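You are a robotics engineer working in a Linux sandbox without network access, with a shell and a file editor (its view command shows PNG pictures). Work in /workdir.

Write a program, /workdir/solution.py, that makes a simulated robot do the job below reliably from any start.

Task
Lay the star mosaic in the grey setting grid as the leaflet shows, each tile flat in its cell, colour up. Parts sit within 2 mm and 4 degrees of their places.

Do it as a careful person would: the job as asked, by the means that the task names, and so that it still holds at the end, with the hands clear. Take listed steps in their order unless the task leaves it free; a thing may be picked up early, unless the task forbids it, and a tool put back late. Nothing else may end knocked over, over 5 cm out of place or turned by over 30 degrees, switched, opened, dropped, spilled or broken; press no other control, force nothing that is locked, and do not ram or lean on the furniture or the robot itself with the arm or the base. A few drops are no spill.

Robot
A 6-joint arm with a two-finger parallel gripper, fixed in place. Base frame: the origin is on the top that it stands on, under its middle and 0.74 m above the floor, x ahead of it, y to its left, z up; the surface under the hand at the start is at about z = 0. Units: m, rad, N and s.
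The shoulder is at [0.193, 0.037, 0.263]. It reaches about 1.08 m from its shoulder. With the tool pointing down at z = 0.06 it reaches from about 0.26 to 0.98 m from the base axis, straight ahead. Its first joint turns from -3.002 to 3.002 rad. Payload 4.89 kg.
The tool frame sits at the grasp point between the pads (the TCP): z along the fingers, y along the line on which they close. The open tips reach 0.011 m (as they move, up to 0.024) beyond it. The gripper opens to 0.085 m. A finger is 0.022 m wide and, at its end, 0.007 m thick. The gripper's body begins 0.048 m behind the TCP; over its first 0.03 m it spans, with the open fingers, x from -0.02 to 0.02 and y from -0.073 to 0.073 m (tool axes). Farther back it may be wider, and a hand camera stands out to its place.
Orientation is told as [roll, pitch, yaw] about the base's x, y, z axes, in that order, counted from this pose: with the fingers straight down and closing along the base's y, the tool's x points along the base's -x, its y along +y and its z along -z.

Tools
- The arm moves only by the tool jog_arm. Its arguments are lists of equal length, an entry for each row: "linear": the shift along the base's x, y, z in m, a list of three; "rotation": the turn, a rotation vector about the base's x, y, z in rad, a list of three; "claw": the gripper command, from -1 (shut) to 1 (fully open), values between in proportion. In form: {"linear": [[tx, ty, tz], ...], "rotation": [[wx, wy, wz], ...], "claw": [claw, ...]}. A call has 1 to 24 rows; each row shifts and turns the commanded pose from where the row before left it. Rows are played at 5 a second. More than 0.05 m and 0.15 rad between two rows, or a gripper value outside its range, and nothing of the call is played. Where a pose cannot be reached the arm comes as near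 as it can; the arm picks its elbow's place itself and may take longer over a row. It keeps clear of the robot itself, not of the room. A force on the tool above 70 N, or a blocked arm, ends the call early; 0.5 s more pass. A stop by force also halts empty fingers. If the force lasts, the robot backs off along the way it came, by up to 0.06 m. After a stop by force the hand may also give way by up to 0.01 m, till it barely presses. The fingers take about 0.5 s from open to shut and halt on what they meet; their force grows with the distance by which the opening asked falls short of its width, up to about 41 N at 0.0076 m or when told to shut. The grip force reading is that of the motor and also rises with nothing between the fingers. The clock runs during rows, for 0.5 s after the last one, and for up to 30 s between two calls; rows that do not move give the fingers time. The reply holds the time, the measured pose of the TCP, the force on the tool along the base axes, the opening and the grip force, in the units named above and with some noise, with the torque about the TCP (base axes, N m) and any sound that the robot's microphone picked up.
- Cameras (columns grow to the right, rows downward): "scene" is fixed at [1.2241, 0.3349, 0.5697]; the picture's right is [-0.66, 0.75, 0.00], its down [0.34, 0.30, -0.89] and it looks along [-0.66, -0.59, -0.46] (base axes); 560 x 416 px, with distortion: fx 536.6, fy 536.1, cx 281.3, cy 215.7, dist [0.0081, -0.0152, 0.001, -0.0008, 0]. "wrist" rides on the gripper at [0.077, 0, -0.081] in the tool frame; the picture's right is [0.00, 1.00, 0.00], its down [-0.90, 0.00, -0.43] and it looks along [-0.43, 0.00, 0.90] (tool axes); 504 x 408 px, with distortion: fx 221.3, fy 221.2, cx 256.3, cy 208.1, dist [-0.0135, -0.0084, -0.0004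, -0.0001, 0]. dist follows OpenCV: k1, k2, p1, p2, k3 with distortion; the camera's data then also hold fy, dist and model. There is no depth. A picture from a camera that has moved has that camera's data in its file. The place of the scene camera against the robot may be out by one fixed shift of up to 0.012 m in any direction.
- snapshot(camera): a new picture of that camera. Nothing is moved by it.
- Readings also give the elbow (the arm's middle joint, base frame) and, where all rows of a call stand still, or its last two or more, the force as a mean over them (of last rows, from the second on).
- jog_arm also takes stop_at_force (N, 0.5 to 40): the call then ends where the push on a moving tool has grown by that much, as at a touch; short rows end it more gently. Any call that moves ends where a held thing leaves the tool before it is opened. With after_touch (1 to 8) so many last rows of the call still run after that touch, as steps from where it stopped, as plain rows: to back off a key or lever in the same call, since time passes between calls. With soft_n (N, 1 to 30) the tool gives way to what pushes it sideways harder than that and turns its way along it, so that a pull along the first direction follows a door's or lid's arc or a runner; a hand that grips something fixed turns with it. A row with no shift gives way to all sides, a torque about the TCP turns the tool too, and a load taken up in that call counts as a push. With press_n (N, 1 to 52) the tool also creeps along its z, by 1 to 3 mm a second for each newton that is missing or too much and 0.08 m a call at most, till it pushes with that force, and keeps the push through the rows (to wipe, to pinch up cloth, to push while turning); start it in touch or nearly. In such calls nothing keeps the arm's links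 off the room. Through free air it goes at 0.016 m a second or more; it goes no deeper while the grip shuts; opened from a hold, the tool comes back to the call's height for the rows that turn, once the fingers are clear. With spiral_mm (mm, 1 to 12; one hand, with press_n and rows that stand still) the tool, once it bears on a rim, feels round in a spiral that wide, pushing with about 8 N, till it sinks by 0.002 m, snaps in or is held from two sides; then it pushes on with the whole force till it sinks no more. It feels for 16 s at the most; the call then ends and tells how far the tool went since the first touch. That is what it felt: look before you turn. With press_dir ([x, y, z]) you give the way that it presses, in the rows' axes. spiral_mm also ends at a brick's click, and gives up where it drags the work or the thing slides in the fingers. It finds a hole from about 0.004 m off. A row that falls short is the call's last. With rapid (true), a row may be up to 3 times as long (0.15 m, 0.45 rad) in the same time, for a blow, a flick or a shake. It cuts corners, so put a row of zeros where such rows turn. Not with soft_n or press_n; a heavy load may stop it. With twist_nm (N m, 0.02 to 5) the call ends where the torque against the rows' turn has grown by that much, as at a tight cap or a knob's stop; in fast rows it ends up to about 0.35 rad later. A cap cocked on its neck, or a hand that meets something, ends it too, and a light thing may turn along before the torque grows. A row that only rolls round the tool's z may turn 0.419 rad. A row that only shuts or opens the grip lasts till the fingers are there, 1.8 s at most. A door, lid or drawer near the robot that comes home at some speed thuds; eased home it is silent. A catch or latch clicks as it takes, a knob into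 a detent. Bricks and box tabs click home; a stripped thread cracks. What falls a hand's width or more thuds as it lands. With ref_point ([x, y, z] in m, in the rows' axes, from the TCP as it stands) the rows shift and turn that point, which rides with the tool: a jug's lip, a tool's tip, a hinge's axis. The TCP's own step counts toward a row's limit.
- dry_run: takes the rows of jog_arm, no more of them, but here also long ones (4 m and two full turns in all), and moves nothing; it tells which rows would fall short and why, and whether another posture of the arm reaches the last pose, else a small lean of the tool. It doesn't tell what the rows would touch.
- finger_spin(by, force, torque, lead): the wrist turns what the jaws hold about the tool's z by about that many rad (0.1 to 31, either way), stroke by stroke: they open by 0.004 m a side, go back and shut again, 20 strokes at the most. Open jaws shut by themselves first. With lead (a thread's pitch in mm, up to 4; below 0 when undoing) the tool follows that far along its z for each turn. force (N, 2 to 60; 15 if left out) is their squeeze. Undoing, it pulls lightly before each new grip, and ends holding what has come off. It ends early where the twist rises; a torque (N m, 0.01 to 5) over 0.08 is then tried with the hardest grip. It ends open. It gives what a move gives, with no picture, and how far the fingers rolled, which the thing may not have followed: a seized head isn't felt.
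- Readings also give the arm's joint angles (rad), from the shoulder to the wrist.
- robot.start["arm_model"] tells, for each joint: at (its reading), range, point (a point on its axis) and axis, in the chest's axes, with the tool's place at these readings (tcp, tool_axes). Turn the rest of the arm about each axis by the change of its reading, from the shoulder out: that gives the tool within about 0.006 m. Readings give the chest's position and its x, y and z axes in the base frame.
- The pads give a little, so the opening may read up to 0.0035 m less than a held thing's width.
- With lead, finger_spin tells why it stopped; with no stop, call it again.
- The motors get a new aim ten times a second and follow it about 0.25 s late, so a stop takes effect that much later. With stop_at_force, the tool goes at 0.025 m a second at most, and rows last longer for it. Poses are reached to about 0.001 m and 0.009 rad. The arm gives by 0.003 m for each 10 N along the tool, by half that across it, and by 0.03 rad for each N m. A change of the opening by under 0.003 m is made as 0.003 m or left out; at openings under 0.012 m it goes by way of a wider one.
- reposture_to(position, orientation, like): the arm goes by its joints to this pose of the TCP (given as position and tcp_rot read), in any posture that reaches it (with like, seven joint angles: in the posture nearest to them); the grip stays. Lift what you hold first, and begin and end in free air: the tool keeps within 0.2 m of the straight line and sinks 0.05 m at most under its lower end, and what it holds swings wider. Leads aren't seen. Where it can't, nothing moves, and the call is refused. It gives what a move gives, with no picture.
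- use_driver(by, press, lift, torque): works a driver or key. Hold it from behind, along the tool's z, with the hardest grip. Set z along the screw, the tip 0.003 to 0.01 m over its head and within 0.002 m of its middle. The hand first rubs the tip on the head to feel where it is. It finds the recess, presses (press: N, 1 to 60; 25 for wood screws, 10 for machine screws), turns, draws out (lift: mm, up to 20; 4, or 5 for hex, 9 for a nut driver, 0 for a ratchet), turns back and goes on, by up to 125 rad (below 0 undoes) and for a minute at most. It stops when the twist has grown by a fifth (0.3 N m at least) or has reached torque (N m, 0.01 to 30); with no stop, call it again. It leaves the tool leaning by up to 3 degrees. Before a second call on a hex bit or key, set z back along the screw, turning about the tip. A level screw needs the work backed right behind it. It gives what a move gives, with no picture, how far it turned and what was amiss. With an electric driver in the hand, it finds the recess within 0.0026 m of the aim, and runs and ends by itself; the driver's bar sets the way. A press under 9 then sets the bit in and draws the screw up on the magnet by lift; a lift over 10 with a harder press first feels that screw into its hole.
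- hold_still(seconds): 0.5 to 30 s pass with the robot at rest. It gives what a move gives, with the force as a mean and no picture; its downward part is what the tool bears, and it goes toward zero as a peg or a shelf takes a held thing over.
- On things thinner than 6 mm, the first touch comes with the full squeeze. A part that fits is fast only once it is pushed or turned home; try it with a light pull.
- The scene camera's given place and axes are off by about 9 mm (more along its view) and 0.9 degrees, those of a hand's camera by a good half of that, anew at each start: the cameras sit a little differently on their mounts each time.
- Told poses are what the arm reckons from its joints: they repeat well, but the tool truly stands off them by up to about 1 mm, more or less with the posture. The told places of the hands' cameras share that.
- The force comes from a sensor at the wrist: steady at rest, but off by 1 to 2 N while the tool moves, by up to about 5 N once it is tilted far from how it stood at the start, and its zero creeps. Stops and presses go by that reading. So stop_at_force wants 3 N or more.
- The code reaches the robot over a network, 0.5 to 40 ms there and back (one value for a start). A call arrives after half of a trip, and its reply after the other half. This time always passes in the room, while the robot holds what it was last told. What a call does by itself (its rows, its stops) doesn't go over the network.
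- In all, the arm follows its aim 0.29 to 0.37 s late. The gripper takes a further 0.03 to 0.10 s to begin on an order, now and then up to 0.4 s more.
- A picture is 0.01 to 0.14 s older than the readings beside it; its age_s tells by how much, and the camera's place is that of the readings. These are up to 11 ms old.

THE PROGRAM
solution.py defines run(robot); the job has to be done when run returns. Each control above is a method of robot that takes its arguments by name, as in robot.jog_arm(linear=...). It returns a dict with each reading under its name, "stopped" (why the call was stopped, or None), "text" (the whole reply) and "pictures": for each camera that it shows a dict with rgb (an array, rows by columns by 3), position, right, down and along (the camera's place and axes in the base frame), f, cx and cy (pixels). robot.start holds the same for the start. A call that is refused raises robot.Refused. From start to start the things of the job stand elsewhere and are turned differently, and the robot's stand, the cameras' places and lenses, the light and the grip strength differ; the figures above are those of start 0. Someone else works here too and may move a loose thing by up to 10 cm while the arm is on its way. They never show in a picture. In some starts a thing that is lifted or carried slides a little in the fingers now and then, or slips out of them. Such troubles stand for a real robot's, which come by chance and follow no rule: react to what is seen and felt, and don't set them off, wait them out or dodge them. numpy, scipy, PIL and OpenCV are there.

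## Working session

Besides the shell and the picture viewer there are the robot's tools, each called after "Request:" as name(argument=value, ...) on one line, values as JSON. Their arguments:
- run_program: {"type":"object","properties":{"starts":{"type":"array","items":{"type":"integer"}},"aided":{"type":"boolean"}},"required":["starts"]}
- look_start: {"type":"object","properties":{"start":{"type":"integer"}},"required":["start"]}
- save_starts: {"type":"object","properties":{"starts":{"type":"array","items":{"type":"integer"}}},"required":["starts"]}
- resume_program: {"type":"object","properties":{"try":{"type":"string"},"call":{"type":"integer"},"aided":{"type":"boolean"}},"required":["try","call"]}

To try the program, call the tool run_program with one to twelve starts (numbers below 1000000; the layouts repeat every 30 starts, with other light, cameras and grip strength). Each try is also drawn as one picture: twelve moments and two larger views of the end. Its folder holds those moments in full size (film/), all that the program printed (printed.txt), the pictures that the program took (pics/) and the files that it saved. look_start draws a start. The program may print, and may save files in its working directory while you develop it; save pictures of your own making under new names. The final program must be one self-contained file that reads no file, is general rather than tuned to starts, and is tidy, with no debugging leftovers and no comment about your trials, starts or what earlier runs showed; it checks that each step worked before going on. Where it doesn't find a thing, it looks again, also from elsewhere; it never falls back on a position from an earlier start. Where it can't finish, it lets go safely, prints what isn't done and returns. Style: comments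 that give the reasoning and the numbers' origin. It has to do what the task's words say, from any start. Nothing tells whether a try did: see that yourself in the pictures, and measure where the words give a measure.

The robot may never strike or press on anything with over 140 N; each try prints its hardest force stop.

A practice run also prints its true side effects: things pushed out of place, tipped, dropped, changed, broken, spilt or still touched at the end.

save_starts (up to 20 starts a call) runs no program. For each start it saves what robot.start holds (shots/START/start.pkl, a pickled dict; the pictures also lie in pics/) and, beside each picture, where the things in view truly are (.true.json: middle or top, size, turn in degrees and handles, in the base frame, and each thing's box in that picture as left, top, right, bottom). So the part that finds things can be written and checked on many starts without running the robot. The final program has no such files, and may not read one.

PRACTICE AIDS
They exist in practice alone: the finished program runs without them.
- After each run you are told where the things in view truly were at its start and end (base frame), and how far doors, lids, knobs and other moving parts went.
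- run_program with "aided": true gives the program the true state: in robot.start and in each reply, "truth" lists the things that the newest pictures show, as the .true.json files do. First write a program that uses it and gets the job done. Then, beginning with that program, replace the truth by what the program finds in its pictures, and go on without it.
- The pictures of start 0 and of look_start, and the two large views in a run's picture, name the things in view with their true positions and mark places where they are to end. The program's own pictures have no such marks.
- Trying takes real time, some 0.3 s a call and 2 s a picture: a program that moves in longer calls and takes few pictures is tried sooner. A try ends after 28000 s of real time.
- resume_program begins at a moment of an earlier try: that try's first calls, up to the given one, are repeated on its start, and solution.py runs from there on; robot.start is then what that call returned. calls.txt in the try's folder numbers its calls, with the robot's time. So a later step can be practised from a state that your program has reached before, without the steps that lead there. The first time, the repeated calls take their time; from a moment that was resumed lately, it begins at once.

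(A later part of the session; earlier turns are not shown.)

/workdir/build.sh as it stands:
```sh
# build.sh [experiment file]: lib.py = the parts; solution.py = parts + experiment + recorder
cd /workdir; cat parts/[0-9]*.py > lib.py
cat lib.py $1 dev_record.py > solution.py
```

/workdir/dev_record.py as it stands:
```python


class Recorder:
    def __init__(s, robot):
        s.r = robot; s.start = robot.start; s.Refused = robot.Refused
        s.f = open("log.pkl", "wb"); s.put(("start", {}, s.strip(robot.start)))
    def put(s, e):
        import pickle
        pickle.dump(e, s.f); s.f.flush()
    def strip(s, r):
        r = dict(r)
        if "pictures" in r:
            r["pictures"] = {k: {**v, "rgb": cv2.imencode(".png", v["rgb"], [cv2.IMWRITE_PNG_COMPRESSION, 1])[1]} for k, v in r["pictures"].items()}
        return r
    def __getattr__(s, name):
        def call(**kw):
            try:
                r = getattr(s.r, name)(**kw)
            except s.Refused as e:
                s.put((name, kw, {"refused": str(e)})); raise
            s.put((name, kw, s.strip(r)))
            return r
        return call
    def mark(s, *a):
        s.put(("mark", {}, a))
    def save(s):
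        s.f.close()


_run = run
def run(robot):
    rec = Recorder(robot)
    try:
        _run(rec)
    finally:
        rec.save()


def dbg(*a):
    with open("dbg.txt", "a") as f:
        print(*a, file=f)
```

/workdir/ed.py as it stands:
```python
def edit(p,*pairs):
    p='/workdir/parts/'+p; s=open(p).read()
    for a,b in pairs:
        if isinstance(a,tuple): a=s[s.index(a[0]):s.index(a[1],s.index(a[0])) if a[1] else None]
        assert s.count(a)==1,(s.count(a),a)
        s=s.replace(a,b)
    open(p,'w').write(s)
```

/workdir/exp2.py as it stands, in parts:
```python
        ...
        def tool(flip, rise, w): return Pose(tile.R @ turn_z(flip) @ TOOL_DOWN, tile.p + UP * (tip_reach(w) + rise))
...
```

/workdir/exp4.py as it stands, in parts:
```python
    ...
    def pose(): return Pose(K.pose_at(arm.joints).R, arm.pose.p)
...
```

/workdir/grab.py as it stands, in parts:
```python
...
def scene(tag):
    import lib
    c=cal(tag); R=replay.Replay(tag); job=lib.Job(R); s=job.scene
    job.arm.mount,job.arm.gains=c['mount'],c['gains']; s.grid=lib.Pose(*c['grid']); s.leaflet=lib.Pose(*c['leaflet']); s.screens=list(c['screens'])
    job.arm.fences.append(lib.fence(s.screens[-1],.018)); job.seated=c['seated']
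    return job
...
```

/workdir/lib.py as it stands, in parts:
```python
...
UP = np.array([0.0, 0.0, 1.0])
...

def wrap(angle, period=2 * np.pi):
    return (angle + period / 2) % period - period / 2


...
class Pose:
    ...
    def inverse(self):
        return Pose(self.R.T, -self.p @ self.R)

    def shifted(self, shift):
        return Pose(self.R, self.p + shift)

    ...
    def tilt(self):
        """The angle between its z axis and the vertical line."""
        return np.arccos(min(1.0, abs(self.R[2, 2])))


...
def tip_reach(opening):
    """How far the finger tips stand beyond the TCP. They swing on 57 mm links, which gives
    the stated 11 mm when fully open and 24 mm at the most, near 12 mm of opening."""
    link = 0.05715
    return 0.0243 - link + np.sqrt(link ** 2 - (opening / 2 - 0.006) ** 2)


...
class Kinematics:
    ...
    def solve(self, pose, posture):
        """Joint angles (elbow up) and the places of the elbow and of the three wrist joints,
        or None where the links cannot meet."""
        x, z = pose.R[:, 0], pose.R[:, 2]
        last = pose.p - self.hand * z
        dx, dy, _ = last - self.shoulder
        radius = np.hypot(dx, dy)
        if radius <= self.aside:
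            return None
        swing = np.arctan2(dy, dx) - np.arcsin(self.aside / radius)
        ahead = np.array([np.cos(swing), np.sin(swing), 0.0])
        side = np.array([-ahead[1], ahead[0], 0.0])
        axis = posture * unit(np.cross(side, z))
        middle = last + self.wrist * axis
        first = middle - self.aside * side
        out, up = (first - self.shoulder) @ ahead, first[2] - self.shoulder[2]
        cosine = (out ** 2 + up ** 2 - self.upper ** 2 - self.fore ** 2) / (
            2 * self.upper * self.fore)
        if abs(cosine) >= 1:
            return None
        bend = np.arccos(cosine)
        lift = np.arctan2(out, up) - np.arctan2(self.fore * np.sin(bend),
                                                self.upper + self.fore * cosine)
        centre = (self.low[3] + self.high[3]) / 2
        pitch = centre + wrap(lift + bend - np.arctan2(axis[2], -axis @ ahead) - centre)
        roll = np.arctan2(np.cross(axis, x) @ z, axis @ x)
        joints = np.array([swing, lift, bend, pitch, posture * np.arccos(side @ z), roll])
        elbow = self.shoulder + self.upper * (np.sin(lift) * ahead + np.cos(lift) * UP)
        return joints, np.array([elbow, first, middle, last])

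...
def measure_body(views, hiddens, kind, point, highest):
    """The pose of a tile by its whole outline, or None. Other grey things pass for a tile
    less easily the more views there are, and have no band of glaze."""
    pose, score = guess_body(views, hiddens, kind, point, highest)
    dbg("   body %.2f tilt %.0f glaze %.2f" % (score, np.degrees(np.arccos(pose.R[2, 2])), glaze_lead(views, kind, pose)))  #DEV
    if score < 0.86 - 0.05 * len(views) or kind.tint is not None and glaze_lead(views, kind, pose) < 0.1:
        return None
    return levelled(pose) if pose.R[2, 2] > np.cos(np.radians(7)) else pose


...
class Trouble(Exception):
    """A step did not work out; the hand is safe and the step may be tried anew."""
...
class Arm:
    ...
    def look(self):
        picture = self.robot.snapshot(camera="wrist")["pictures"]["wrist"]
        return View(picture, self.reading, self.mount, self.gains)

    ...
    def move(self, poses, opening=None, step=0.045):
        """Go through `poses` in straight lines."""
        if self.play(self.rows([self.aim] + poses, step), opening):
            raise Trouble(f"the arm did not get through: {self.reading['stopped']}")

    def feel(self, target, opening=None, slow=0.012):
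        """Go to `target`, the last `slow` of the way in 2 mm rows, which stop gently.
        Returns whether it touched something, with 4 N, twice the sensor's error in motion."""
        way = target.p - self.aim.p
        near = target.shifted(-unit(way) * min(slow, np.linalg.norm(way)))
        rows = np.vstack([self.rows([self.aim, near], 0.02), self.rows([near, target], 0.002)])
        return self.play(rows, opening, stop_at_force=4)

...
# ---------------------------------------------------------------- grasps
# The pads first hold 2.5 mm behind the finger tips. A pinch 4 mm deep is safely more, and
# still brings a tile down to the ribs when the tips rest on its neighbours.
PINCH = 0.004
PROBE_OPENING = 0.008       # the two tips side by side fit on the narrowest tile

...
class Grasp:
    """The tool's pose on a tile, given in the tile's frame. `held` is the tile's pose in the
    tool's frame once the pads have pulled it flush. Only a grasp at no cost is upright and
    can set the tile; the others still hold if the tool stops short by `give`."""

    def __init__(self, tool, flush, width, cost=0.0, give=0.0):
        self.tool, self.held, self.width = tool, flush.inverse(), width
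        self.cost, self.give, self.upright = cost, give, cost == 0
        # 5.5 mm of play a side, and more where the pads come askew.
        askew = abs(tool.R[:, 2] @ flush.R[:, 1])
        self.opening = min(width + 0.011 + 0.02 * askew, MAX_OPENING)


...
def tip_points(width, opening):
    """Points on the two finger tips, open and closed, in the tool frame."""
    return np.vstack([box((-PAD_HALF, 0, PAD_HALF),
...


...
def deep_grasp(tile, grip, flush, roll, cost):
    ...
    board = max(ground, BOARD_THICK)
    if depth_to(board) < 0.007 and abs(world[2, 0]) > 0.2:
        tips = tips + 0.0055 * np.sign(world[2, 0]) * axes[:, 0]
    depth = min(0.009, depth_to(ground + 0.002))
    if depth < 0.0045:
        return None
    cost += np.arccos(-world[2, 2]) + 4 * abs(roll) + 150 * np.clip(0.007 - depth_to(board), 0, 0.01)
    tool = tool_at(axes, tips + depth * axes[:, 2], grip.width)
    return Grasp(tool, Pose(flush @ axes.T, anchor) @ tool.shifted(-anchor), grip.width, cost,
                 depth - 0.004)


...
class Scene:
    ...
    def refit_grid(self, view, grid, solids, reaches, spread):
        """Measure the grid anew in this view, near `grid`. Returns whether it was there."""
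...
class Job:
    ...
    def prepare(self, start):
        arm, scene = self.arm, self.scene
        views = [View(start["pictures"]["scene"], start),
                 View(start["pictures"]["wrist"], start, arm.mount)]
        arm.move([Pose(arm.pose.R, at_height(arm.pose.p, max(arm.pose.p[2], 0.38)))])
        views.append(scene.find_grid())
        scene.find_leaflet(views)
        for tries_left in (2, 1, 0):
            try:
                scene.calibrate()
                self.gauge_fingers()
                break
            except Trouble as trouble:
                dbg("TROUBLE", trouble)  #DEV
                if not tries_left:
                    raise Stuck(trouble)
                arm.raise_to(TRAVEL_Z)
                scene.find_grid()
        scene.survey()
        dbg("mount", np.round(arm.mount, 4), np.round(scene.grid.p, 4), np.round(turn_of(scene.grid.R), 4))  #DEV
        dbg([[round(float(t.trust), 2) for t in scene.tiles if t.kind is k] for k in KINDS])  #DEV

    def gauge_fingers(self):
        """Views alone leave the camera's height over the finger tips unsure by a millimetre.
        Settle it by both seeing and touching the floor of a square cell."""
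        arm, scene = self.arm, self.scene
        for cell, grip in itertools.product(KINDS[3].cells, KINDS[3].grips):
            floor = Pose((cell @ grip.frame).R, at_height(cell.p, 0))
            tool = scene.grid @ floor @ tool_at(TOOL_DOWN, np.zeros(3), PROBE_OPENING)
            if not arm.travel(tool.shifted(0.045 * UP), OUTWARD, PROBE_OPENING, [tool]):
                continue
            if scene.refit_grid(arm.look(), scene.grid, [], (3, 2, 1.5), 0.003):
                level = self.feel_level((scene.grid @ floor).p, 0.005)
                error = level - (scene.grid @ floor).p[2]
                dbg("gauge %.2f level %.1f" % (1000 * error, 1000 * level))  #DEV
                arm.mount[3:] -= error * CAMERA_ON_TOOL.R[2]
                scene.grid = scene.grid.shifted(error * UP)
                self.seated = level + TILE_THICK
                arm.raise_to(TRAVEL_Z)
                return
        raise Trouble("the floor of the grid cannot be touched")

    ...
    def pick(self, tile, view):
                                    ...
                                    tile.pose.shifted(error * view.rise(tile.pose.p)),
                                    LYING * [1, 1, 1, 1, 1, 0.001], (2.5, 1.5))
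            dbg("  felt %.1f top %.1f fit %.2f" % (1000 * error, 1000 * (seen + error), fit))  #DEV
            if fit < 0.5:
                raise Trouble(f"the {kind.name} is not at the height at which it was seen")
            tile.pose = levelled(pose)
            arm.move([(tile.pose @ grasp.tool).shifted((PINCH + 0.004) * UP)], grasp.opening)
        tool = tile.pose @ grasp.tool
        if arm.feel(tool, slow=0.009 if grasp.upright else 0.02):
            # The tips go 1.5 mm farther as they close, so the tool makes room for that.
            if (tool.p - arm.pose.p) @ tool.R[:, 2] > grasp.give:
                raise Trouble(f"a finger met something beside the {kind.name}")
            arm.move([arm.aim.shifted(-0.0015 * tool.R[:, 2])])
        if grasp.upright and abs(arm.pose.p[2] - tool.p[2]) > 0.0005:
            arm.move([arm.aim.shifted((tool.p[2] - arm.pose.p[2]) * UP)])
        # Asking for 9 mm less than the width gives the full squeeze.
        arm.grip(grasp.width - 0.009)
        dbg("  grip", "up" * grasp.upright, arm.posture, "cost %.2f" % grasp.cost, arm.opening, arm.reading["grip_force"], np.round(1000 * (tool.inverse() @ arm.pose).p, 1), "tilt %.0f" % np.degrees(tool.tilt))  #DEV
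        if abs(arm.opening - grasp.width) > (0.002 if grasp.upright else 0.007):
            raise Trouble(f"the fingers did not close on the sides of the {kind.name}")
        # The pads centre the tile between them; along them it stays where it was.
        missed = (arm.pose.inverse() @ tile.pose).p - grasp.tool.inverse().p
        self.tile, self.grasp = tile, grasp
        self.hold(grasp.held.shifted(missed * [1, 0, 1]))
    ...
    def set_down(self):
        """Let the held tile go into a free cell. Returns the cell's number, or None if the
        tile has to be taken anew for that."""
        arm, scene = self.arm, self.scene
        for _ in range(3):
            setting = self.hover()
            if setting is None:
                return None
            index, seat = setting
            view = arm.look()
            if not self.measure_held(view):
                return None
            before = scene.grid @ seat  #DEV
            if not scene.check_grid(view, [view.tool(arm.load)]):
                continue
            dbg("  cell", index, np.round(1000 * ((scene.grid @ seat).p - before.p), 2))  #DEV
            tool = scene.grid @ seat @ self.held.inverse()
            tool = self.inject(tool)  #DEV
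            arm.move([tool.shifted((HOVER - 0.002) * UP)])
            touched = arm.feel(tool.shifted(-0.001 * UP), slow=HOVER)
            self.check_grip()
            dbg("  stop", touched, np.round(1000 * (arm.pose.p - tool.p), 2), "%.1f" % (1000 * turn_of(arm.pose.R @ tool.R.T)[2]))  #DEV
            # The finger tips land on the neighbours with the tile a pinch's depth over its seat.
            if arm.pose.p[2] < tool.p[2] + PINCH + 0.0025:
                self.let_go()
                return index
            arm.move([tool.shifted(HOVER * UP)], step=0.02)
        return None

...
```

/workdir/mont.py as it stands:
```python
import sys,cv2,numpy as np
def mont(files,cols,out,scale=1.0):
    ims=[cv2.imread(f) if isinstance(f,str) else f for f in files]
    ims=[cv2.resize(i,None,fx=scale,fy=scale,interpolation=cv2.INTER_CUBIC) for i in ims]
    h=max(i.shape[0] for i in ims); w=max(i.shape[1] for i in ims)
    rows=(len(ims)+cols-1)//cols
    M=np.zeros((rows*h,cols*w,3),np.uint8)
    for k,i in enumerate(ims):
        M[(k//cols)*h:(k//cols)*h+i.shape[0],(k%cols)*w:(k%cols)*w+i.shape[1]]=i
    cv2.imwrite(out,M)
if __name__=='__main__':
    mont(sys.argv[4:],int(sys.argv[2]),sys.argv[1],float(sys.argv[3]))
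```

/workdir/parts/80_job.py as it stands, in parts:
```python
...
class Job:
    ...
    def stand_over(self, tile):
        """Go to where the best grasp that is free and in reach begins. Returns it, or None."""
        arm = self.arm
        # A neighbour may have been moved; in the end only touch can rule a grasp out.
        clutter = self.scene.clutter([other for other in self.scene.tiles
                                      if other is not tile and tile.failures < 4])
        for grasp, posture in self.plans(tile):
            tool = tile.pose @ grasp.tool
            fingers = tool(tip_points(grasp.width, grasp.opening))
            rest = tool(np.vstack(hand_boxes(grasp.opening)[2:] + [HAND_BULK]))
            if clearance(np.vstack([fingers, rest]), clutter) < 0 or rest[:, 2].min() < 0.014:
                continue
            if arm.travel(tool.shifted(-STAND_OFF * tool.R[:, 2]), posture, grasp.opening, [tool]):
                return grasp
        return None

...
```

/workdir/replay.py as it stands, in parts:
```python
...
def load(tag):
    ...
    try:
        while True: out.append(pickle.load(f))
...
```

```bash
cd /workdir; cat t_pics.py t_crop.py t_calls.py sm.py grab.py; ls runs | tail -15
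```

```text
"""t_pics.py out cols scale tag:call ... """
import sys,replay,cv2
from mont import mont
ims=[];logs={}
for a in sys.argv[4:]:
    tag,i=a.split(':')
    if tag not in logs: logs[tag]=replay.load(tag)
    r=replay.unstrip(logs[tag][int(i)][2]); im=list(r['pictures'].values())[0]['rgb'][...,::-1].copy()
    cv2.putText(im,a,(5,15),0,.5,(0,255,255),1); ims.append(im)
mont(ims,int(sys.argv[2]),sys.argv[1],float(sys.argv[3]))
"""t_crop.py out x y z tag:call,call.. : crops round a point"""
import sys,replay,cv2,numpy as np
from lib import *
from mont import mont
P=np.array([float(x) for x in sys.argv[2:5]]); tag,calls=sys.argv[5].split(':'); ims=[]
for i,reading,r,_ in replay.shots(tag):
    if str(i) in calls.split(','):
        v=View(r['pictures']['wrist'],reading,np.zeros(6)); u=v.project(P)
        im=cv2.getRectSubPix(np.uint8(v.rgb[...,::-1]),(100,100),tuple(map(float,u))); im=cv2.resize(im,None,fx=3,fy=3,interpolation=cv2.INTER_CUBIC)
        cv2.putText(im,str(i),(5,15),0,.5,(0,255,255),1); ims.append(im)
mont(ims,5,sys.argv[1])
"""t_calls.py tag t0 t1: the calls in that time"""
import sys,replay,numpy as np
log=replay.load(sys.argv[1]); t0,t1=float(sys.argv[2]),float(sys.argv[3]); t=0
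for i,(n,kw,r) in enumerate(log):
    if n=='mark': continue
    if 't' in r: t=r['t']
    if t0<=t<=t1:
        if n=='jog_arm':
            L=np.array(kw['linear']); print(i,'%.1f'%t,'jog',len(L),np.round(L.sum(0)*1000,1),{k:v for k,v in kw.items() if k not in('linear','rotation','claw')},'->',np.round(r['position'],4),np.round(r['tcp_rot'],2),'F',r['wrist_force'],'w',r['gripper_width'],str(r['stopped'])[:100])
        elif n=='dry_run': print(i,'dry',r['text'][:150].replace('\n',' '))
        else: print(i,n)
"""sm.py tag [from_t [to_t]]: one line per round; -v keeps all"""
import sys,glob,re
a=[x for x in sys.argv[1:] if x!='-v']; V='-v' in sys.argv
for f in sorted(glob.glob('/workdir/runs/%s*/dbg.txt'%a[0])):
    print('==',f.split('/')[-2]); lo=float(a[1]) if len(a)>1 else -1; hi=float(a[2]) if len(a)>2 else 1e9
    rounds=[[]]
    for l in open(f):
        if re.match(r'\w+ \w+ at \[',l): rounds.append([])
        rounds[-1].append(re.sub(r'\s+',' ',l).strip().replace('[ ','[').replace(' ]',']'))
    for r in rounds:
        m=re.search(r't=(\d+)',r[0]) if r else None; t=float(m[1]) if m else 0
        if not lo<=t<=hi: continue
        odd=[l for l in r if re.search('TROUBLE|GONE|RAISED|LOST|push|SLID|drag|NOTE',l)]
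        if V: print('; '.join(r)[:1500])
        elif odd or not m: print(r[0][:70],'|','; '.join(l[:110] for l in (odd if m else r[1:])))
"""grab.py tag: cache the calibration of a run -> cal/tag.pkl ; views(tag) gives {call: View}"""
import sys,pickle,os,hook,replay,numpy as np
def cal(tag):
    f='/workdir/cal/%s.pkl'%tag
    if not os.path.exists(f):
        import glob,types
        src=open(glob.glob('/workdir/runs/%s*/solution.py'%tag)[0]).read()
        m=types.ModuleType('sol'); exec(compile(src,'sol','exec'),m.__dict__); m.dbg=lambda *a:None
        R=replay.Replay(tag); job=m.Job(R); job.prepare(R.start); s=job.scene
        os.makedirs('/workdir/cal',exist_ok=True)
        pickle.dump(dict(mount=job.arm.mount,gains=job.arm.gains,grid=(s.grid.R,s.grid.p),leaflet=(s.leaflet.R,s.leaflet.p),screens=s.screens,seated=job.seated,calls=R.i,
            tiles=[(m.KINDS.index(t.kind),t.pose.R,t.pose.p,t.trust) for t in s.tiles]),open(f,'wb'))
    return pickle.load(open(f,'rb'))
def views(tag,only=None):
    import lib
    c=cal(tag); out={}; log=replay.load(tag); reading=log[0][2]
    for i,(n,kw,r) in enumerate(log):
        if n=='snapshot':
            if only is None or i in only: out[i]=lib.View(replay.unstrip(r)['pictures']['wrist'],reading,c['mount'],c['gains']); out[i].t=reading['t']
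        elif n!='mark' and 'position' in r: reading=r
    return out
def scene(tag):
    import lib
    c=cal(tag); R=replay.Replay(tag); job=lib.Job(R); s=job.scene
    job.arm.mount,job.arm.gains=c['mount'],c['gains']; s.grid=lib.Pose(*c['grid']); s.leaflet=lib.Pose(*c['leaflet']); s.screens=list(c['screens'])
    job.arm.fences.append(lib.fence(s.screens[-1],.018)); job.seated=c['seated']
    return job
if __name__=='__main__':
    for t in sys.argv[1:]: print(t,cal(t)['calls'])
017_start51
017_start52
017_start56
018_start61
018_start62
018_start66
018_start69
018_start72
018_start74
018_start77
018_start81
018_start82
018_start84
018_start85
018_start88
```

```bash
cd /workdir; sed -n 1,200p runs/018_start72/dbg.txt | cut -c1-150 | head -120; tail -40 runs/018_start72/printed.txt | cut -c1-200
```

```text
calibrated 7 0.91
gauge 0.86 level 23.9
   body 0.57 tilt 139 glaze 0.00
   body 0.43 tilt 87 glaze 0.01
   body 0.34 tilt 125 glaze 0.02
   body 0.54 tilt 65 glaze 0.24
   body 0.56 tilt 64 glaze 0.31
   body 0.54 tilt 126 glaze 0.24
   body 0.59 tilt 129 glaze 0.42
mount [ 0.0008 -0.0003  0.0147  0.0073  0.0011 -0.003 ] [0.3848 0.0841 0.0241] [-3.300e-03 -6.000e-04  7.321e-01]
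[[0.74, 0.77, 0.74, 0.79], [0.55, 0.65, 0.58], [0.81, 0.76, 0.63, 0.76], [0.83, 0.79, 0.76, 0.34], [0.66, 0.82, 0.81, 0.82, 0.14, 0.09]]
blue diamond at [0.22  0.496 0.026] t=53 f0 0.79
   try 0.0 1.00 0.97 1 tilt 0 low 9.3
   follow 0.86 2 tilt 0
  felt -0.3 top 25.0 fit 0.89
  grip up 1 cost 0.00 0.0296 20.4 [-0.  -0.   0.4] tilt 0
  held 0.87 [ 0.32  0.82 -0.03] -6.1 loose 0.92 [-0.2 -0.2 -0.4] [ 2.2  1.3 -0.2]
  cell 3 [0.63 0.46 0.39]
  stop True [ 0.03 -0.14 -0.55] 0.3
  SEAT -0.1 
blue diamond at [0.166 0.244 0.017] t=133 f0 0.77
   try 0.0 1.00 0.99 1 tilt 0 low 9.2
  felt -0.3 top 24.8 fit 0.98
  grip up -1 cost 0.00 0.0296 23.4 [-0.5  0.  -0.5] tilt 0
  held 0.78 [-0.07 -0.07 -0.  ] 2.5 loose 0.83 [0.1 0.1 0.4] [-1.7 -1.5  0.1]
  cell 1 [-0.11 -1.22 -0.33]
  stop True [ 0.45 -0.2  -0.36] 3.2
  SEAT 0.1 
blue diamond at [0.179 0.376 0.025] t=180 f0 0.74
   try 0.0 1.00 0.98 1 tilt 0 low 7.5
  felt 1.3 top 24.8 fit 0.97
  grip up -1 cost 0.00 0.0296 19.4 [-0.7  0.6  0.2] tilt 0
TROUBLE the arm did not get through: stopped in row 6: the held thing left the tool; the commanded pose is now the measured one
blue diamond at [0.309 0.288 0.02 ] t=199 f0 1.00
   body 0.68 tilt 63 glaze 0.00
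   body 0.81 tilt 132 glaze 0.88
   follow 0.00 0 tilt 48
   body 0.77 tilt 133 glaze 0.78
TROUBLE a finger met something beside the blue diamond
blue diamond at [0.294 0.317 0.021] t=224 f1 1.00
   body 0.80 tilt 142 glaze 0.83
   body 0.81 tilt 137 glaze 0.83
   follow 0.00 0 tilt 51
   body 0.74 tilt 137 glaze 0.74
   body 0.73 tilt 140 glaze 0.78
   follow 0.00 0 tilt 37
   body 0.74 tilt 141 glaze 0.75
TROUBLE a finger met something beside the blue diamond
blue diamond at [0.299 0.382 0.024] t=253 f0 0.82
   try 0.0 1.00 0.97 1 tilt 0 low 9.3
  felt -0.4 top 24.8 fit 0.95
  grip up 1 cost 0.00 0.0296 23.4 [-0.1 -0.4  0.3] tilt 0
  held 0.71 [ 0.04  0.38 -0.02] -0.8 loose 0.86 [-0.2 -0.  -0.5] [ 2.7  0.1 -0.3]
  cell 0 [-0.14  0.81  0.14]
  stop True [ 0.2   0.08 -0.55] -3.1
  SEAT 0.1 
blue diamond at [0.294 0.319 0.018] t=282 f2 1.00
   body 0.81 tilt 142 glaze 1.01
   follow 0.00 0 tilt 41
   body 0.78 tilt 132 glaze 0.93
TROUBLE a finger met something beside the blue diamond
blue diamond at [0.294 0.319 0.018] t=309 f3 1.00
   body 0.83 tilt 142 glaze 1.01
   follow 0.00 0 tilt 35
   body 0.79 tilt 138 glaze 0.88
TROUBLE a finger met something beside the blue diamond
blue diamond at [0.294 0.319 0.017] t=329 f4 1.00
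   body 0.84 tilt 130 glaze 1.06
   follow 0.00 0 tilt 49
   body 0.79 tilt 131 glaze 0.93
TROUBLE a finger met something beside the blue diamond
blue diamond at [0.294 0.319 0.018] t=352 f5 1.00
   body 0.83 tilt 143 glaze 0.82
   follow 0.00 0 tilt 26
   body 0.76 tilt 138 glaze 0.79
   body 0.48 tilt 164 glaze 1.12
   follow 0.00 0 tilt 36
   body 0.76 tilt 138 glaze 0.80
TROUBLE a finger met something beside the blue diamond
blue diamond at [0.293 0.317 0.019] t=374 f6 1.00
   body 0.85 tilt 131 glaze 1.04
   follow 0.00 0 tilt 47
   body 0.79 tilt 133 glaze 0.92
TROUBLE a finger met something beside the blue diamond
blue diamond at [0.294 0.319 0.018] t=390 f7 1.00
   body 0.83 tilt 131 glaze 0.87
   follow 0.00 0 tilt 51
   body 0.78 tilt 139 glaze 0.87
TROUBLE a finger met something beside the blue diamond
blue diamond at [0.294 0.318 0.019] t=412 f8 1.00
   body 0.82 tilt 145 glaze 0.99
   follow 0.00 0 tilt 34
   body 0.77 tilt 138 glaze 0.88
TROUBLE a finger met something beside the blue diamond
blue diamond at [0.294 0.319 0.017] t=432 f9 1.00
   body 0.78 tilt 146 glaze 0.93
   body 0.66 tilt 63 glaze 0.00
   body 0.60 tilt 151 glaze 1.31
   body 0.83 tilt 36 glaze 0.08
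   follow 0.00 0 tilt 43
   body 0.79 tilt 145 glaze 0.90
solution.py:1244: RuntimeWarning: invalid value encountered in arccos
  cost += np.arccos(-world[2, 2]) + 4 * abs(roll) + 150 * np.clip(0.007 - depth_to(board), 0, 0.01)
solution.py:1261: RuntimeWarning: invalid value encountered in arccos
  cost = 1 + 2 * (2 - merit) + 0.5 * np.arccos(-flush[2, 2]) + (grip in kind.spare)
Traceback (most recent call last):
  File "solution.py", line 2069, in run
    _run(rec)
    ~~~~^^^^^
  File "solution.py", line 2030, in run
    job.lay_all()
    ~~~~~~~~~~~^^
  File "solution.py", line 1999, in lay_all
    self.lay_one(self.missing()[0])
    ~~~~~~~~~~~~^^^^^^^^^^^^^^^^^^^
  File "solution.py", line 1945, in lay_one
    self.pick(tile, view)
    ~~~~~~~~~^^^^^^^^^^^^
  File "solution.py", line 1739, in pick
    dbg("  grip", "up" * grasp.upright, arm.posture, "cost %.2f" % grasp.cost, arm.opening, arm.reading["grip_force"], np.round(1000 * (tool.inverse() @ arm.pose).p, 1), "tilt %.0f" % np.degrees(tool.
                  ~~~~~^~~~~~~~~~~~~~~
TypeError: can't multiply sequence by non-int of type 'numpy.bool'
```

```bash
cd /workdir; python t_calls.py 018_start72 186 226 | cut -c1-230; python t_calls.py 018_start72 226 450 | grep snapshot | awk '{printf "%s,",$1}'; ls runs/018_start72
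```

```text
103 188.0 jog 13 [ -0.1   0.  -70.9] {'stop_at_force': 4} -> [0.1788 0.3744 0.0491] [ 0.    0.   -2.82] F [-0.6, -0.2, 1.1] w 0.0083 stopped in row 8: the force on the tool changed by as much as was asked; the commanded pose now l
104 189.1 jog 2 [-0.1 -0.4  3.4] {} -> [0.1778 0.3739 0.0522] [ 0.    0.   -2.81] F [-0.3, 0.7, -0.1] w 0.0405 None
105 190.9 jog 6 [ 0.5  0.  -7.9] {'stop_at_force': 4} -> [0.1782 0.3732 0.0443] [ 0.    0.   -2.81] F [0.0, -0.2, 0.3] w 0.0405 None
106 192.2 jog 2 [0. 0. 0.] {} -> [0.1782 0.3732 0.0443] [ 0.    0.   -2.81] F [0.1, 0.3, 0.7] w 0.0296 None
107 193.9 jog 5 [-0.3  0.3 63.8] {} -> [0.1782 0.3733 0.1088] [ 0.    0.   -2.82] F [-0.4, 0.0, -0.3] w 0.0296 None
108 dry every row is in reach
109 195.6 jog 16 [ 224.8 -252.5  -27.7] {} -> [0.3084 0.2875 0.0976] [-0.01  0.   -2.64] F [0.2, -0.3, 0.6] w 0.0204 stopped in row 6: the held thing left the tool; the commanded pose is now the measured one
110 196.7 jog 2 [0. 0. 0.] {} -> [0.3084 0.2876 0.0976] [-0.    0.   -2.64] F [0.0, 0.0, 0.1] w 0.0204 None
111 197.9 jog 2 [0. 0. 0.] {} -> [0.3084 0.2876 0.0975] [-0.    0.   -2.64] F [-0.3, 0.0, 0.2] w 0.0264 None
112 199.0 jog 2 [0. 0. 0.] {} -> [0.3084 0.2876 0.0975] [-0.    0.   -2.64] F [-0.3, 0.1, 0.1] w 0.0264 None
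113 dry every row is in reach
114 204.5 jog 23 [  83.4 -147.4  102.5] {} -> [0.3919 0.1402 0.2001] [-0.   -0.    1.98] F [-0.6, 0.3, 0.3] w 0.0264 None
115 reposture_to
116 dry every row is in reach
117 212.4 jog 14 [ -77.3  137.6 -102.7] {} -> [0.3138 0.2774 0.0974] [ 0.15 -0.    0.5 ] F [-0.1, -0.4, 0.8] w 0.0435 None
118 snapshot
119 dry every row is in reach
120 214.3 jog 4 [ 4.2 52.9 36.5] {} -> [0.3185 0.3311 0.1343] [-0.  -0.   0.5] F [-0.1, 0.3, 0.0] w 0.0852 None
121 snapshot
122 dry every row is in reach
123 218.2 jog 12 [ 19.2 -47.9 -40.5] {} -> [0.3382 0.2828 0.0933] [0.75 0.02 1.03] F [-1.4, 1.2, 2.1] w 0.0269 None
124 221.5 jog 14 [-38.7  22.3 -49.9] {'stop_at_force': 4} -> [0.3084 0.2998 0.0554] [0.75 0.02 1.03] F [-0.4, 1.7, 2.2] w 0.0269 stopped in row 8: the force on the tool changed by as much as was asked; the commanded pose now lies
125 222.8 jog 2 [0. 0. 0.] {} -> [0.3087 0.2997 0.0559] [0.75 0.02 1.03] F [0.2, 1.9, 3.6] w 0.0328 None
126 224.2 jog 4 [ 32.1 -18.7  39.6] {} -> [0.3401 0.2813 0.095 ] [0.75 0.02 1.03] F [-0.9, 0.8, 0.6] w 0.0328 None
127 dry every row is in reach
130,133,136,144,154,164,167,178,181,189,192,201,204,207,215,218,226,229,239,242,250,253,calls.txt
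dbg.txt
film
film.png
log.pkl
pics
printed.txt
solution.py
```

```bash
cd /workdir; python t_crop.py v/a.png 0.294 0.318 0.02 018_start72:118,121,130,133,136,164,167,178,181,189
```

```text
(no output)
```

View /workdir/v/a.png

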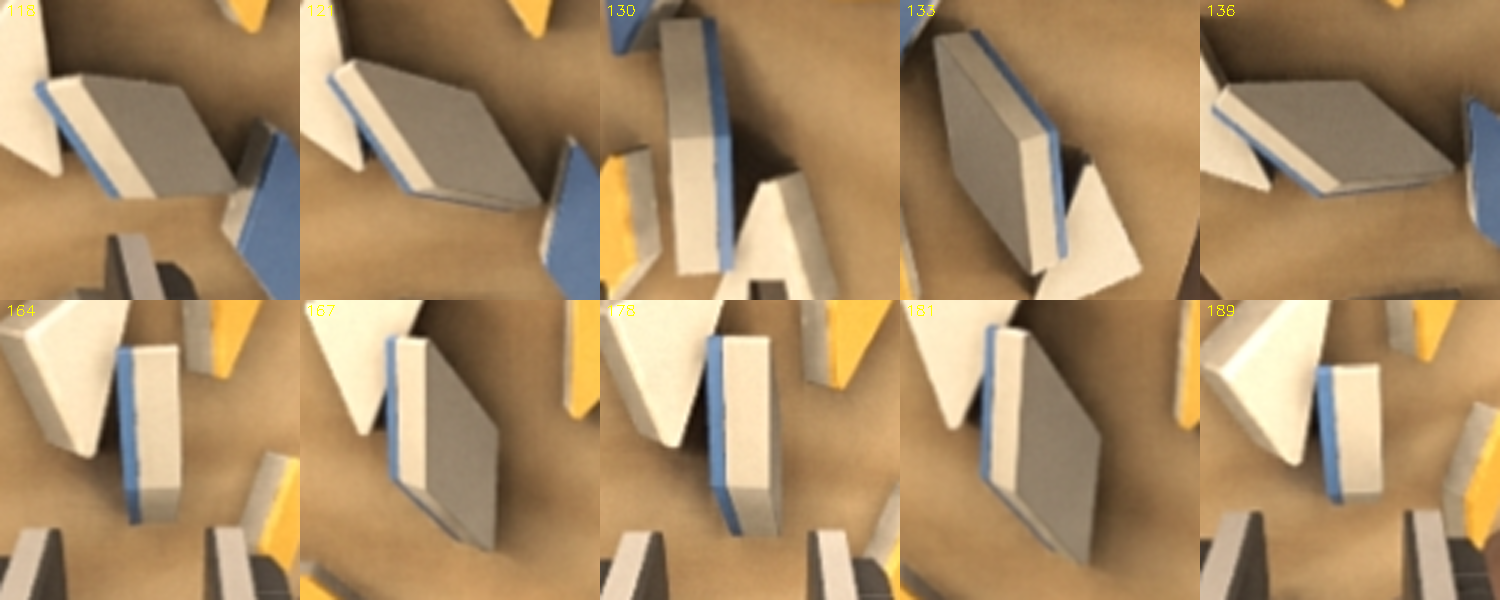

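```bash
cd /workdir; for d in runs/018_*; do n=$(grep -c "grip up" $d/dbg.txt); s=$(grep -c "left the tool\|slipped" $d/dbg.txt); echo $d grips $n slips $s last $(grep -o "t=[0-9]*" $d/dbg.txt | tail -1); done; for t in 61 69 74; do echo == $t; grep -A7 "left the tool\|slipped" runs/018_start$t/dbg.txt | cut -c1-110; done
```

```text
runs/018_start61 grips 1 slips 1 last t=77
runs/018_start62 grips 2 slips 0 last t=117
runs/018_start66 grips 4 slips 0 last t=402
runs/018_start69 grips 12 slips 4 last t=506
runs/018_start72 grips 4 slips 1 last t=432
runs/018_start74 grips 1 slips 1 last t=86
runs/018_start77 grips 4 slips 0 last t=223
runs/018_start81 grips 2 slips 0 last t=108
runs/018_start82 grips 6 slips 0 last t=281
runs/018_start84 grips 3 slips 0 last t=142
runs/018_start85 grips 2 slips 0 last t=112
runs/018_start88 grips 3 slips 0 last t=160
== 61
TROUBLE the arm did not get through: stopped in row 7: the held thing left the tool; the commanded pose is now
blue diamond at [ 0.643 -0.231  0.02 ] t=77 f0 1.00
   body 0.87 tilt 52 glaze 0.06
   follow 0.24 2 tilt 9
   body 0.84 tilt 91 glaze 0.98
   follow 0.79 1 tilt 89
   score 0.77
   try 0.25 0.87 0.41 2 tilt 31 low 8.9
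== 69
TROUBLE the arm did not get through: stopped in row 6: the held thing left the tool; the commanded pose is now
blue diamond at [0.178 0.351 0.02 ] t=110 f1 1.00
   try 0.0 1.00 0.96 1 tilt 0 low 10.2
   follow 0.92 2 tilt 0
  felt -0.0 top 25.1 fit 0.93
  grip up 1 cost 0.00 0.0297 26.6 [ 0.1  0.5 -0.1] tilt 0
  held 0.82 [ 0.64  0.55 -0.  ] -4.3 loose 0.87 [ 0.2  0.1 -0.2] [-1.5 -1.  -0.3]
  cell 3 [0.13 0.73 0.05]
--
TROUBLE the arm did not get through: stopped in row 5: the held thing left the tool; the commanded pose is now
yellow diamond at [0.136 0.418 0.02 ] t=280 f1 1.00
   try 0.0 1.00 0.79 1 tilt 0 low 9.3
   try 0.25 1.00 0.80 1 tilt 0 low 10.1
   follow 0.81 2 tilt 0
  felt 0.2 top 24.8 fit 0.86
  grip up -1 cost 0.00 0.0297 31.5 [-0.2 -0.5 -0. ] tilt 0
TROUBLE the arm did not get through: stopped in row 14: the held thing left the tool; the commanded pose is no
yellow diamond at [0.343 0.121 0.044] t=308 f0 1.00
   follow 0.80 1 tilt 9
   try 0.0 0.99 0.82 1 tilt 10 low 35.0
   try 0.25 1.00 0.82 1 tilt 18 low 36.5
   follow 0.66 2 tilt 0
   try 0.0 1.00 0.76 2 tilt 5 low 24.1
   try 0.25 1.00 0.67 2 tilt 0 low 26.5
--
TROUBLE the arm did not get through: stopped in row 10: the held thing left the tool; the commanded pose is no
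white triangle at [0.391 0.14  0.044] t=424 f0 1.00
   follow 0.53 1 tilt 15
   score 0.52
   score 0.55
   score 0.54
   score 0.59
   score 0.57
== 74
TROUBLE the arm did not get through: stopped in row 6: the held thing left the tool; the commanded pose is now
blue diamond at [ 0.7   -0.221  0.027] t=86 f0 0.78
   try 0.0 1.00 0.96 1 tilt 11 low 7.1
   follow 0.88 2 tilt 14
```

```bash
cd /workdir; grep -h "held \|stop \|grip up\|left the" runs/018_start69/dbg.txt | grep -v "^ *$" | cut -c1-110 | head -60; python - <<'E'
import replay,numpy as np
for tag in ['018_start61','018_start69','018_start72','018_start74']:
    log=replay.load(tag)
    tg=None
    for i,(n,kw,r) in enumerate(log):
        if n=='jog_arm' and r.get('stopped') and 'left the tool' in r['stopped']:
            # find the grip
            j=i
            while not (log[j][0]=='jog_arm' and log[j][2]['grip_force']<8): 
                j-=1
                if j<i-1 and log[j][0]=='jog_arm' and log[j][2]['grip_force']<8: break
            k=i-1
            seq=[]
            while len(seq)<3:
                if log[k][0]=='jog_arm': seq.append((log[k][2]['t'],log[k][2]['gripper_width'],log[k][2]['grip_force'],log[k][2]['position'][2]))
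                k-=1
            print(tag,i,seq[::-1],'->',r['t'],r['position'],r['gripper_width']); print('   ',r['text'][:0], [l for l in r['text'].split('\n') if 'sound' in l.lower() or 'thud' in l.lower()])
E
```

```text
  grip up 1 cost 0.00 0.0297 25.5 [-0.5  0.5 -0.3] tilt 0
  held 0.91 [-0.72 -0.26  0.01] -3.3 loose 0.90 [-0.  0. -0.] [ 0.2  0.2 -0. ]
  stop True [-0.22  0.06 -0.58] -1.3
  grip up 1 cost 0.00 0.0297 25.8 [ 0.9  0.  -0. ] tilt 0
TROUBLE the arm did not get through: stopped in row 6: the held thing left the tool; the commanded pose is now
  grip up 1 cost 0.00 0.0297 26.6 [ 0.1  0.5 -0.1] tilt 0
  held 0.82 [ 0.64  0.55 -0.  ] -4.3 loose 0.87 [ 0.2  0.1 -0.2] [-1.5 -1.  -0.3]
  stop True [ 0.14 -0.34  1.34] 0.5
  grip up -1 cost 0.00 0.0297 25.8 [ 0.1  0.1 -0.1] tilt 0
  held 0.80 [-0.19 -0.02 -0.  ] 0.8 loose 0.81 [-0.  -0.   0.1] [0.3 0.3 0.1]
  stop False [-0.38 -0.06 -0.86] -1.6
  grip up -1 cost 0.00 0.0297 25.6 [ 0.2  0.  -0.2] tilt 0
  held 0.83 [ 0.39 -0.1   0.01] 7.3 loose 0.85 [ 0.1  0.  -0. ] [-0.5  0.3  0.1]
  stop False [-0.47  0.03 -0.37] 2.0
  grip up -1 cost 0.00 0.0297 25.8 [-0.4 -0.3 -0.1] tilt 0
  held 0.89 [0.09 0.06 0.02] -3.3 loose 0.89 [-0.   0.1  0.2] [ 0.2 -0.6  0.4]
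  stop True [ 0.55 -0.4   3.6 ] -2.5
  grip up -1 cost 0.00 0.0297 26.1 [ 0.1 -0.2  0.3] tilt 0
TROUBLE the arm did not get through: stopped in row 5: the held thing left the tool; the commanded pose is now
  grip up -1 cost 0.00 0.0297 31.5 [-0.2 -0.5 -0. ] tilt 0
TROUBLE the arm did not get through: stopped in row 14: the held thing left the tool; the commanded pose is no
  grip up -1 cost 0.00 0.0297 26.6 [-0.2 -0.3 -0.1] tilt 0
  held 0.74 [0.43 0.71 0.01] 0.8 loose 0.75 [0.  0.  0.1] [0.3 0.2 0.1]
  stop True [0.1  0.58 3.35] 3.2
  grip up -1 cost 0.00 0.0297 26.7 [-0.4  0.6  0.1] tilt 0
  held 0.85 [-0.4  -0.51  0.  ] -2.1 loose 0.91 [-0.   0.1 -0.1] [-0.9 -1.9 -0.3]
  stop True [-0.01 -0.11  3.4 ] 3.9
  grip up -1 cost 0.00 0.0281 31.2 [0.2 0.  0. ] tilt 0
TROUBLE the arm did not get through: stopped in row 10: the held thing left the tool; the commanded pose is no
  grip up 1 cost 0.00 0.0281 31.1 [-0.6 -0.4  0. ] tilt 0
  held 0.62 [ 0.52 -0.22 -0.01] 2.0 loose 0.67 [-0.2  0.7 -0.7] [-1.6 -3.7  1.7]
  stop True [-0.13  0.34  3.78] -3.7
018_start61 50 [(67.6, 0.0407, 0.0, 0.0442), (69.6, 0.0296, 30.2, 0.0443), (71.3, 0.0296, 30.6, 0.1079)] -> 73.5 [0.6427, -0.2316, 0.0982] 0.0217
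     []
018_start69 68 [(101.8, 0.0405, 0.0, 0.0527), (103.7, 0.0405, 0.0, 0.0446), (105.3, 0.0297, 25.8, 0.0448)] -> 107.1 [0.1786, 0.3512, 0.1098] 0.0205
     []
018_start69 172 [(271.9, 0.0405, 0.1, 0.0525), (273.8, 0.0405, 0.2, 0.0445), (275.0, 0.0297, 26.1, 0.0445)] -> 276.4 [0.1362, 0.4182, 0.1019] 0.0205
     []
018_start69 190 [(298.0, 0.0405, 0.1, 0.0443), (299.8, 0.0297, 31.5, 0.0445), (301.6, 0.0297, 31.7, 0.1094)] -> 304.9 [0.3428, 0.121, 0.0809] 0.0184
     []
018_start69 261 [(414.7, 0.0405, 0.0, 0.0447), (416.5, 0.0281, 31.2, 0.0447), (418.1, 0.0281, 31.7, 0.1061)] -> 420.6 [0.3912, 0.1398, 0.098] 0.02
     []
018_start72 109 [(190.9, 0.0405, 0.0, 0.0443), (192.2, 0.0296, 19.4, 0.0443), (193.9, 0.0296, 19.6, 0.1088)] -> 195.6 [0.3084, 0.2875, 0.0976] 0.0204
     []
018_start74 57 [(77.8, 0.0412, 0.0, 0.0523), (79.7, 0.0412, 0.1, 0.045), (81.0, 0.0296, 18.2, 0.0451)] -> 82.4 [0.824, -0.4675, 0.1082] 0.02
     []
```

```bash
cd /workdir; cp -r parts parts_018; cat ed.py; cat > /tmp/e.py <<'E'
from ed import edit
edit('10_geometry.py',
('''def wrap(angle''','''def angle_of(cosine):
    return np.arccos(np.clip(cosine, -1, 1))


def wrap(angle'''),
('return np.arccos(min(1.0, abs(self.R[2, 2])))','return angle_of(abs(self.R[2, 2]))'))
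edit('20_kinematics.py',('posture * np.arccos(side @ z)','posture * angle_of(side @ z)'))
edit('45_tiles.py',('np.degrees(np.arccos(pose.R[2, 2]))','np.degrees(angle_of(pose.R[2, 2]))'))
edit('60_grasps.py',
('np.arccos(-world[2, 2])','angle_of(-world[2, 2])'),('np.arccos(-flush[2, 2])','angle_of(-flush[2, 2])'),
('''# The pads first hold 2.5 mm behind the finger tips. A pinch 4 mm deep is safely more, and
# still brings a tile down to the ribs when the tips rest on its neighbours.
PINCH = 0.004
''','''# The pads first hold 2.5 mm behind the finger tips, so 4 mm is the least for a pinch. A
# deeper one lets a tile slide a little without being lost, but with the tips resting on its
# neighbours it is then let go as far over its seat.
PINCH, LEAST_PINCH = 0.010, 0.004
'''),
('''    can set the tile; the others still hold if the tool stops short by `give`."""

    def __init__(self, tool, flush, width, cost=0.0, give=0.0):
        self.tool, self.held, self.width = tool, flush.inverse(), width
        self.cost, self.give, self.upright = cost, give, cost == 0
''','''    can set the tile. It reaches `depth` past the tile's edge, and still holds if the tool
    stops short by `give`."""

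    def __init__(self, tool, flush, width, depth=PINCH, cost=0.0):
        self.tool, self.held, self.width = tool, flush.inverse(), width
        self.cost, self.give, self.upright = cost, depth - LEAST_PINCH, bool(cost == 0)
'''),
('''grip.width, cost,
                 depth - 0.004)''','''grip.width, depth,
                 cost)'''))
edit('80_job.py',
('''                arm.mount[3:] -= error''','''                arm.move([tool.shifted(0.045 * UP)], step=0.02)
                # A rib would be 4 mm too high, the wooden base 5 mm too low.
                if abs(error) > 0.002 or not scene.refit_grid(arm.look(), scene.grid, [], (3, 2, 1.5), 0.003):
                    raise Trouble("the grid is not where it was seen")
                arm.mount[3:] -= error'''),
('''        if arm.feel(tool, slow=0.009 if grasp.upright else 0.02):''','''        if arm.feel(tool, slow=0.02):'''),
('''        if grasp.upright and abs(arm.pose.p[2] - tool.p[2]) > 0.0005:
            arm.move([arm.aim.shifted((tool.p[2] - arm.pose.p[2]) * UP)])
''',''),
('''            if arm.pose.p[2] < tool.p[2] + PINCH + 0.0025:''','''            if arm.pose.p[2] < tool.p[2] + tip_reach(arm.opening) - self.held.p[2] + 0.0025:'''),
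('''                dbg("TROUBLE", trouble)  #DEV
                troubled = True
''','''                dbg("TROUBLE", trouble)  #DEV
                troubled = True
            except (TypeError, ValueError, IndexError, AttributeError, NameError, cv2.error):  #DEV
                import traceback; dbg("TROUBLE BUG", traceback.format_exc()[-700:]); troubled = True  #DEV
'''))
E
python /tmp/e.py 2>&1 || PYTHONPATH=/workdir python /tmp/e.py; sh build.sh; python -c "import lib"; grep -n "arccos" lib.py
```

```text
def edit(p,*pairs):
    p='/workdir/parts/'+p; s=open(p).read()
    for a,b in pairs:
        if isinstance(a,tuple): a=s[s.index(a[0]):s.index(a[1],s.index(a[0])) if a[1] else None]
        assert s.count(a)==1,(s.count(a),a)
        s=s.replace(a,b)
    open(p,'w').write(s)
38:    return np.arccos(np.clip(cosine, -1, 1))
287:        bend = np.arccos(cosine)
```

```bash
cd /workdir; cat > /tmp/e.py <<'E'
from ed import edit
edit('80_job.py',
('''            fingers = tool(tip_points(grasp.width, grasp.opening))
''','''            shallow = tool.shifted(min(0, 0.002 - grasp.give) * tool.R[:, 2])
            fingers = shallow(tip_points(grasp.width, grasp.opening))
'''))
E
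PYTHONPATH=/workdir python /tmp/e.py; sh build.sh; python -c "import lib"
```

```text
(no output)
```

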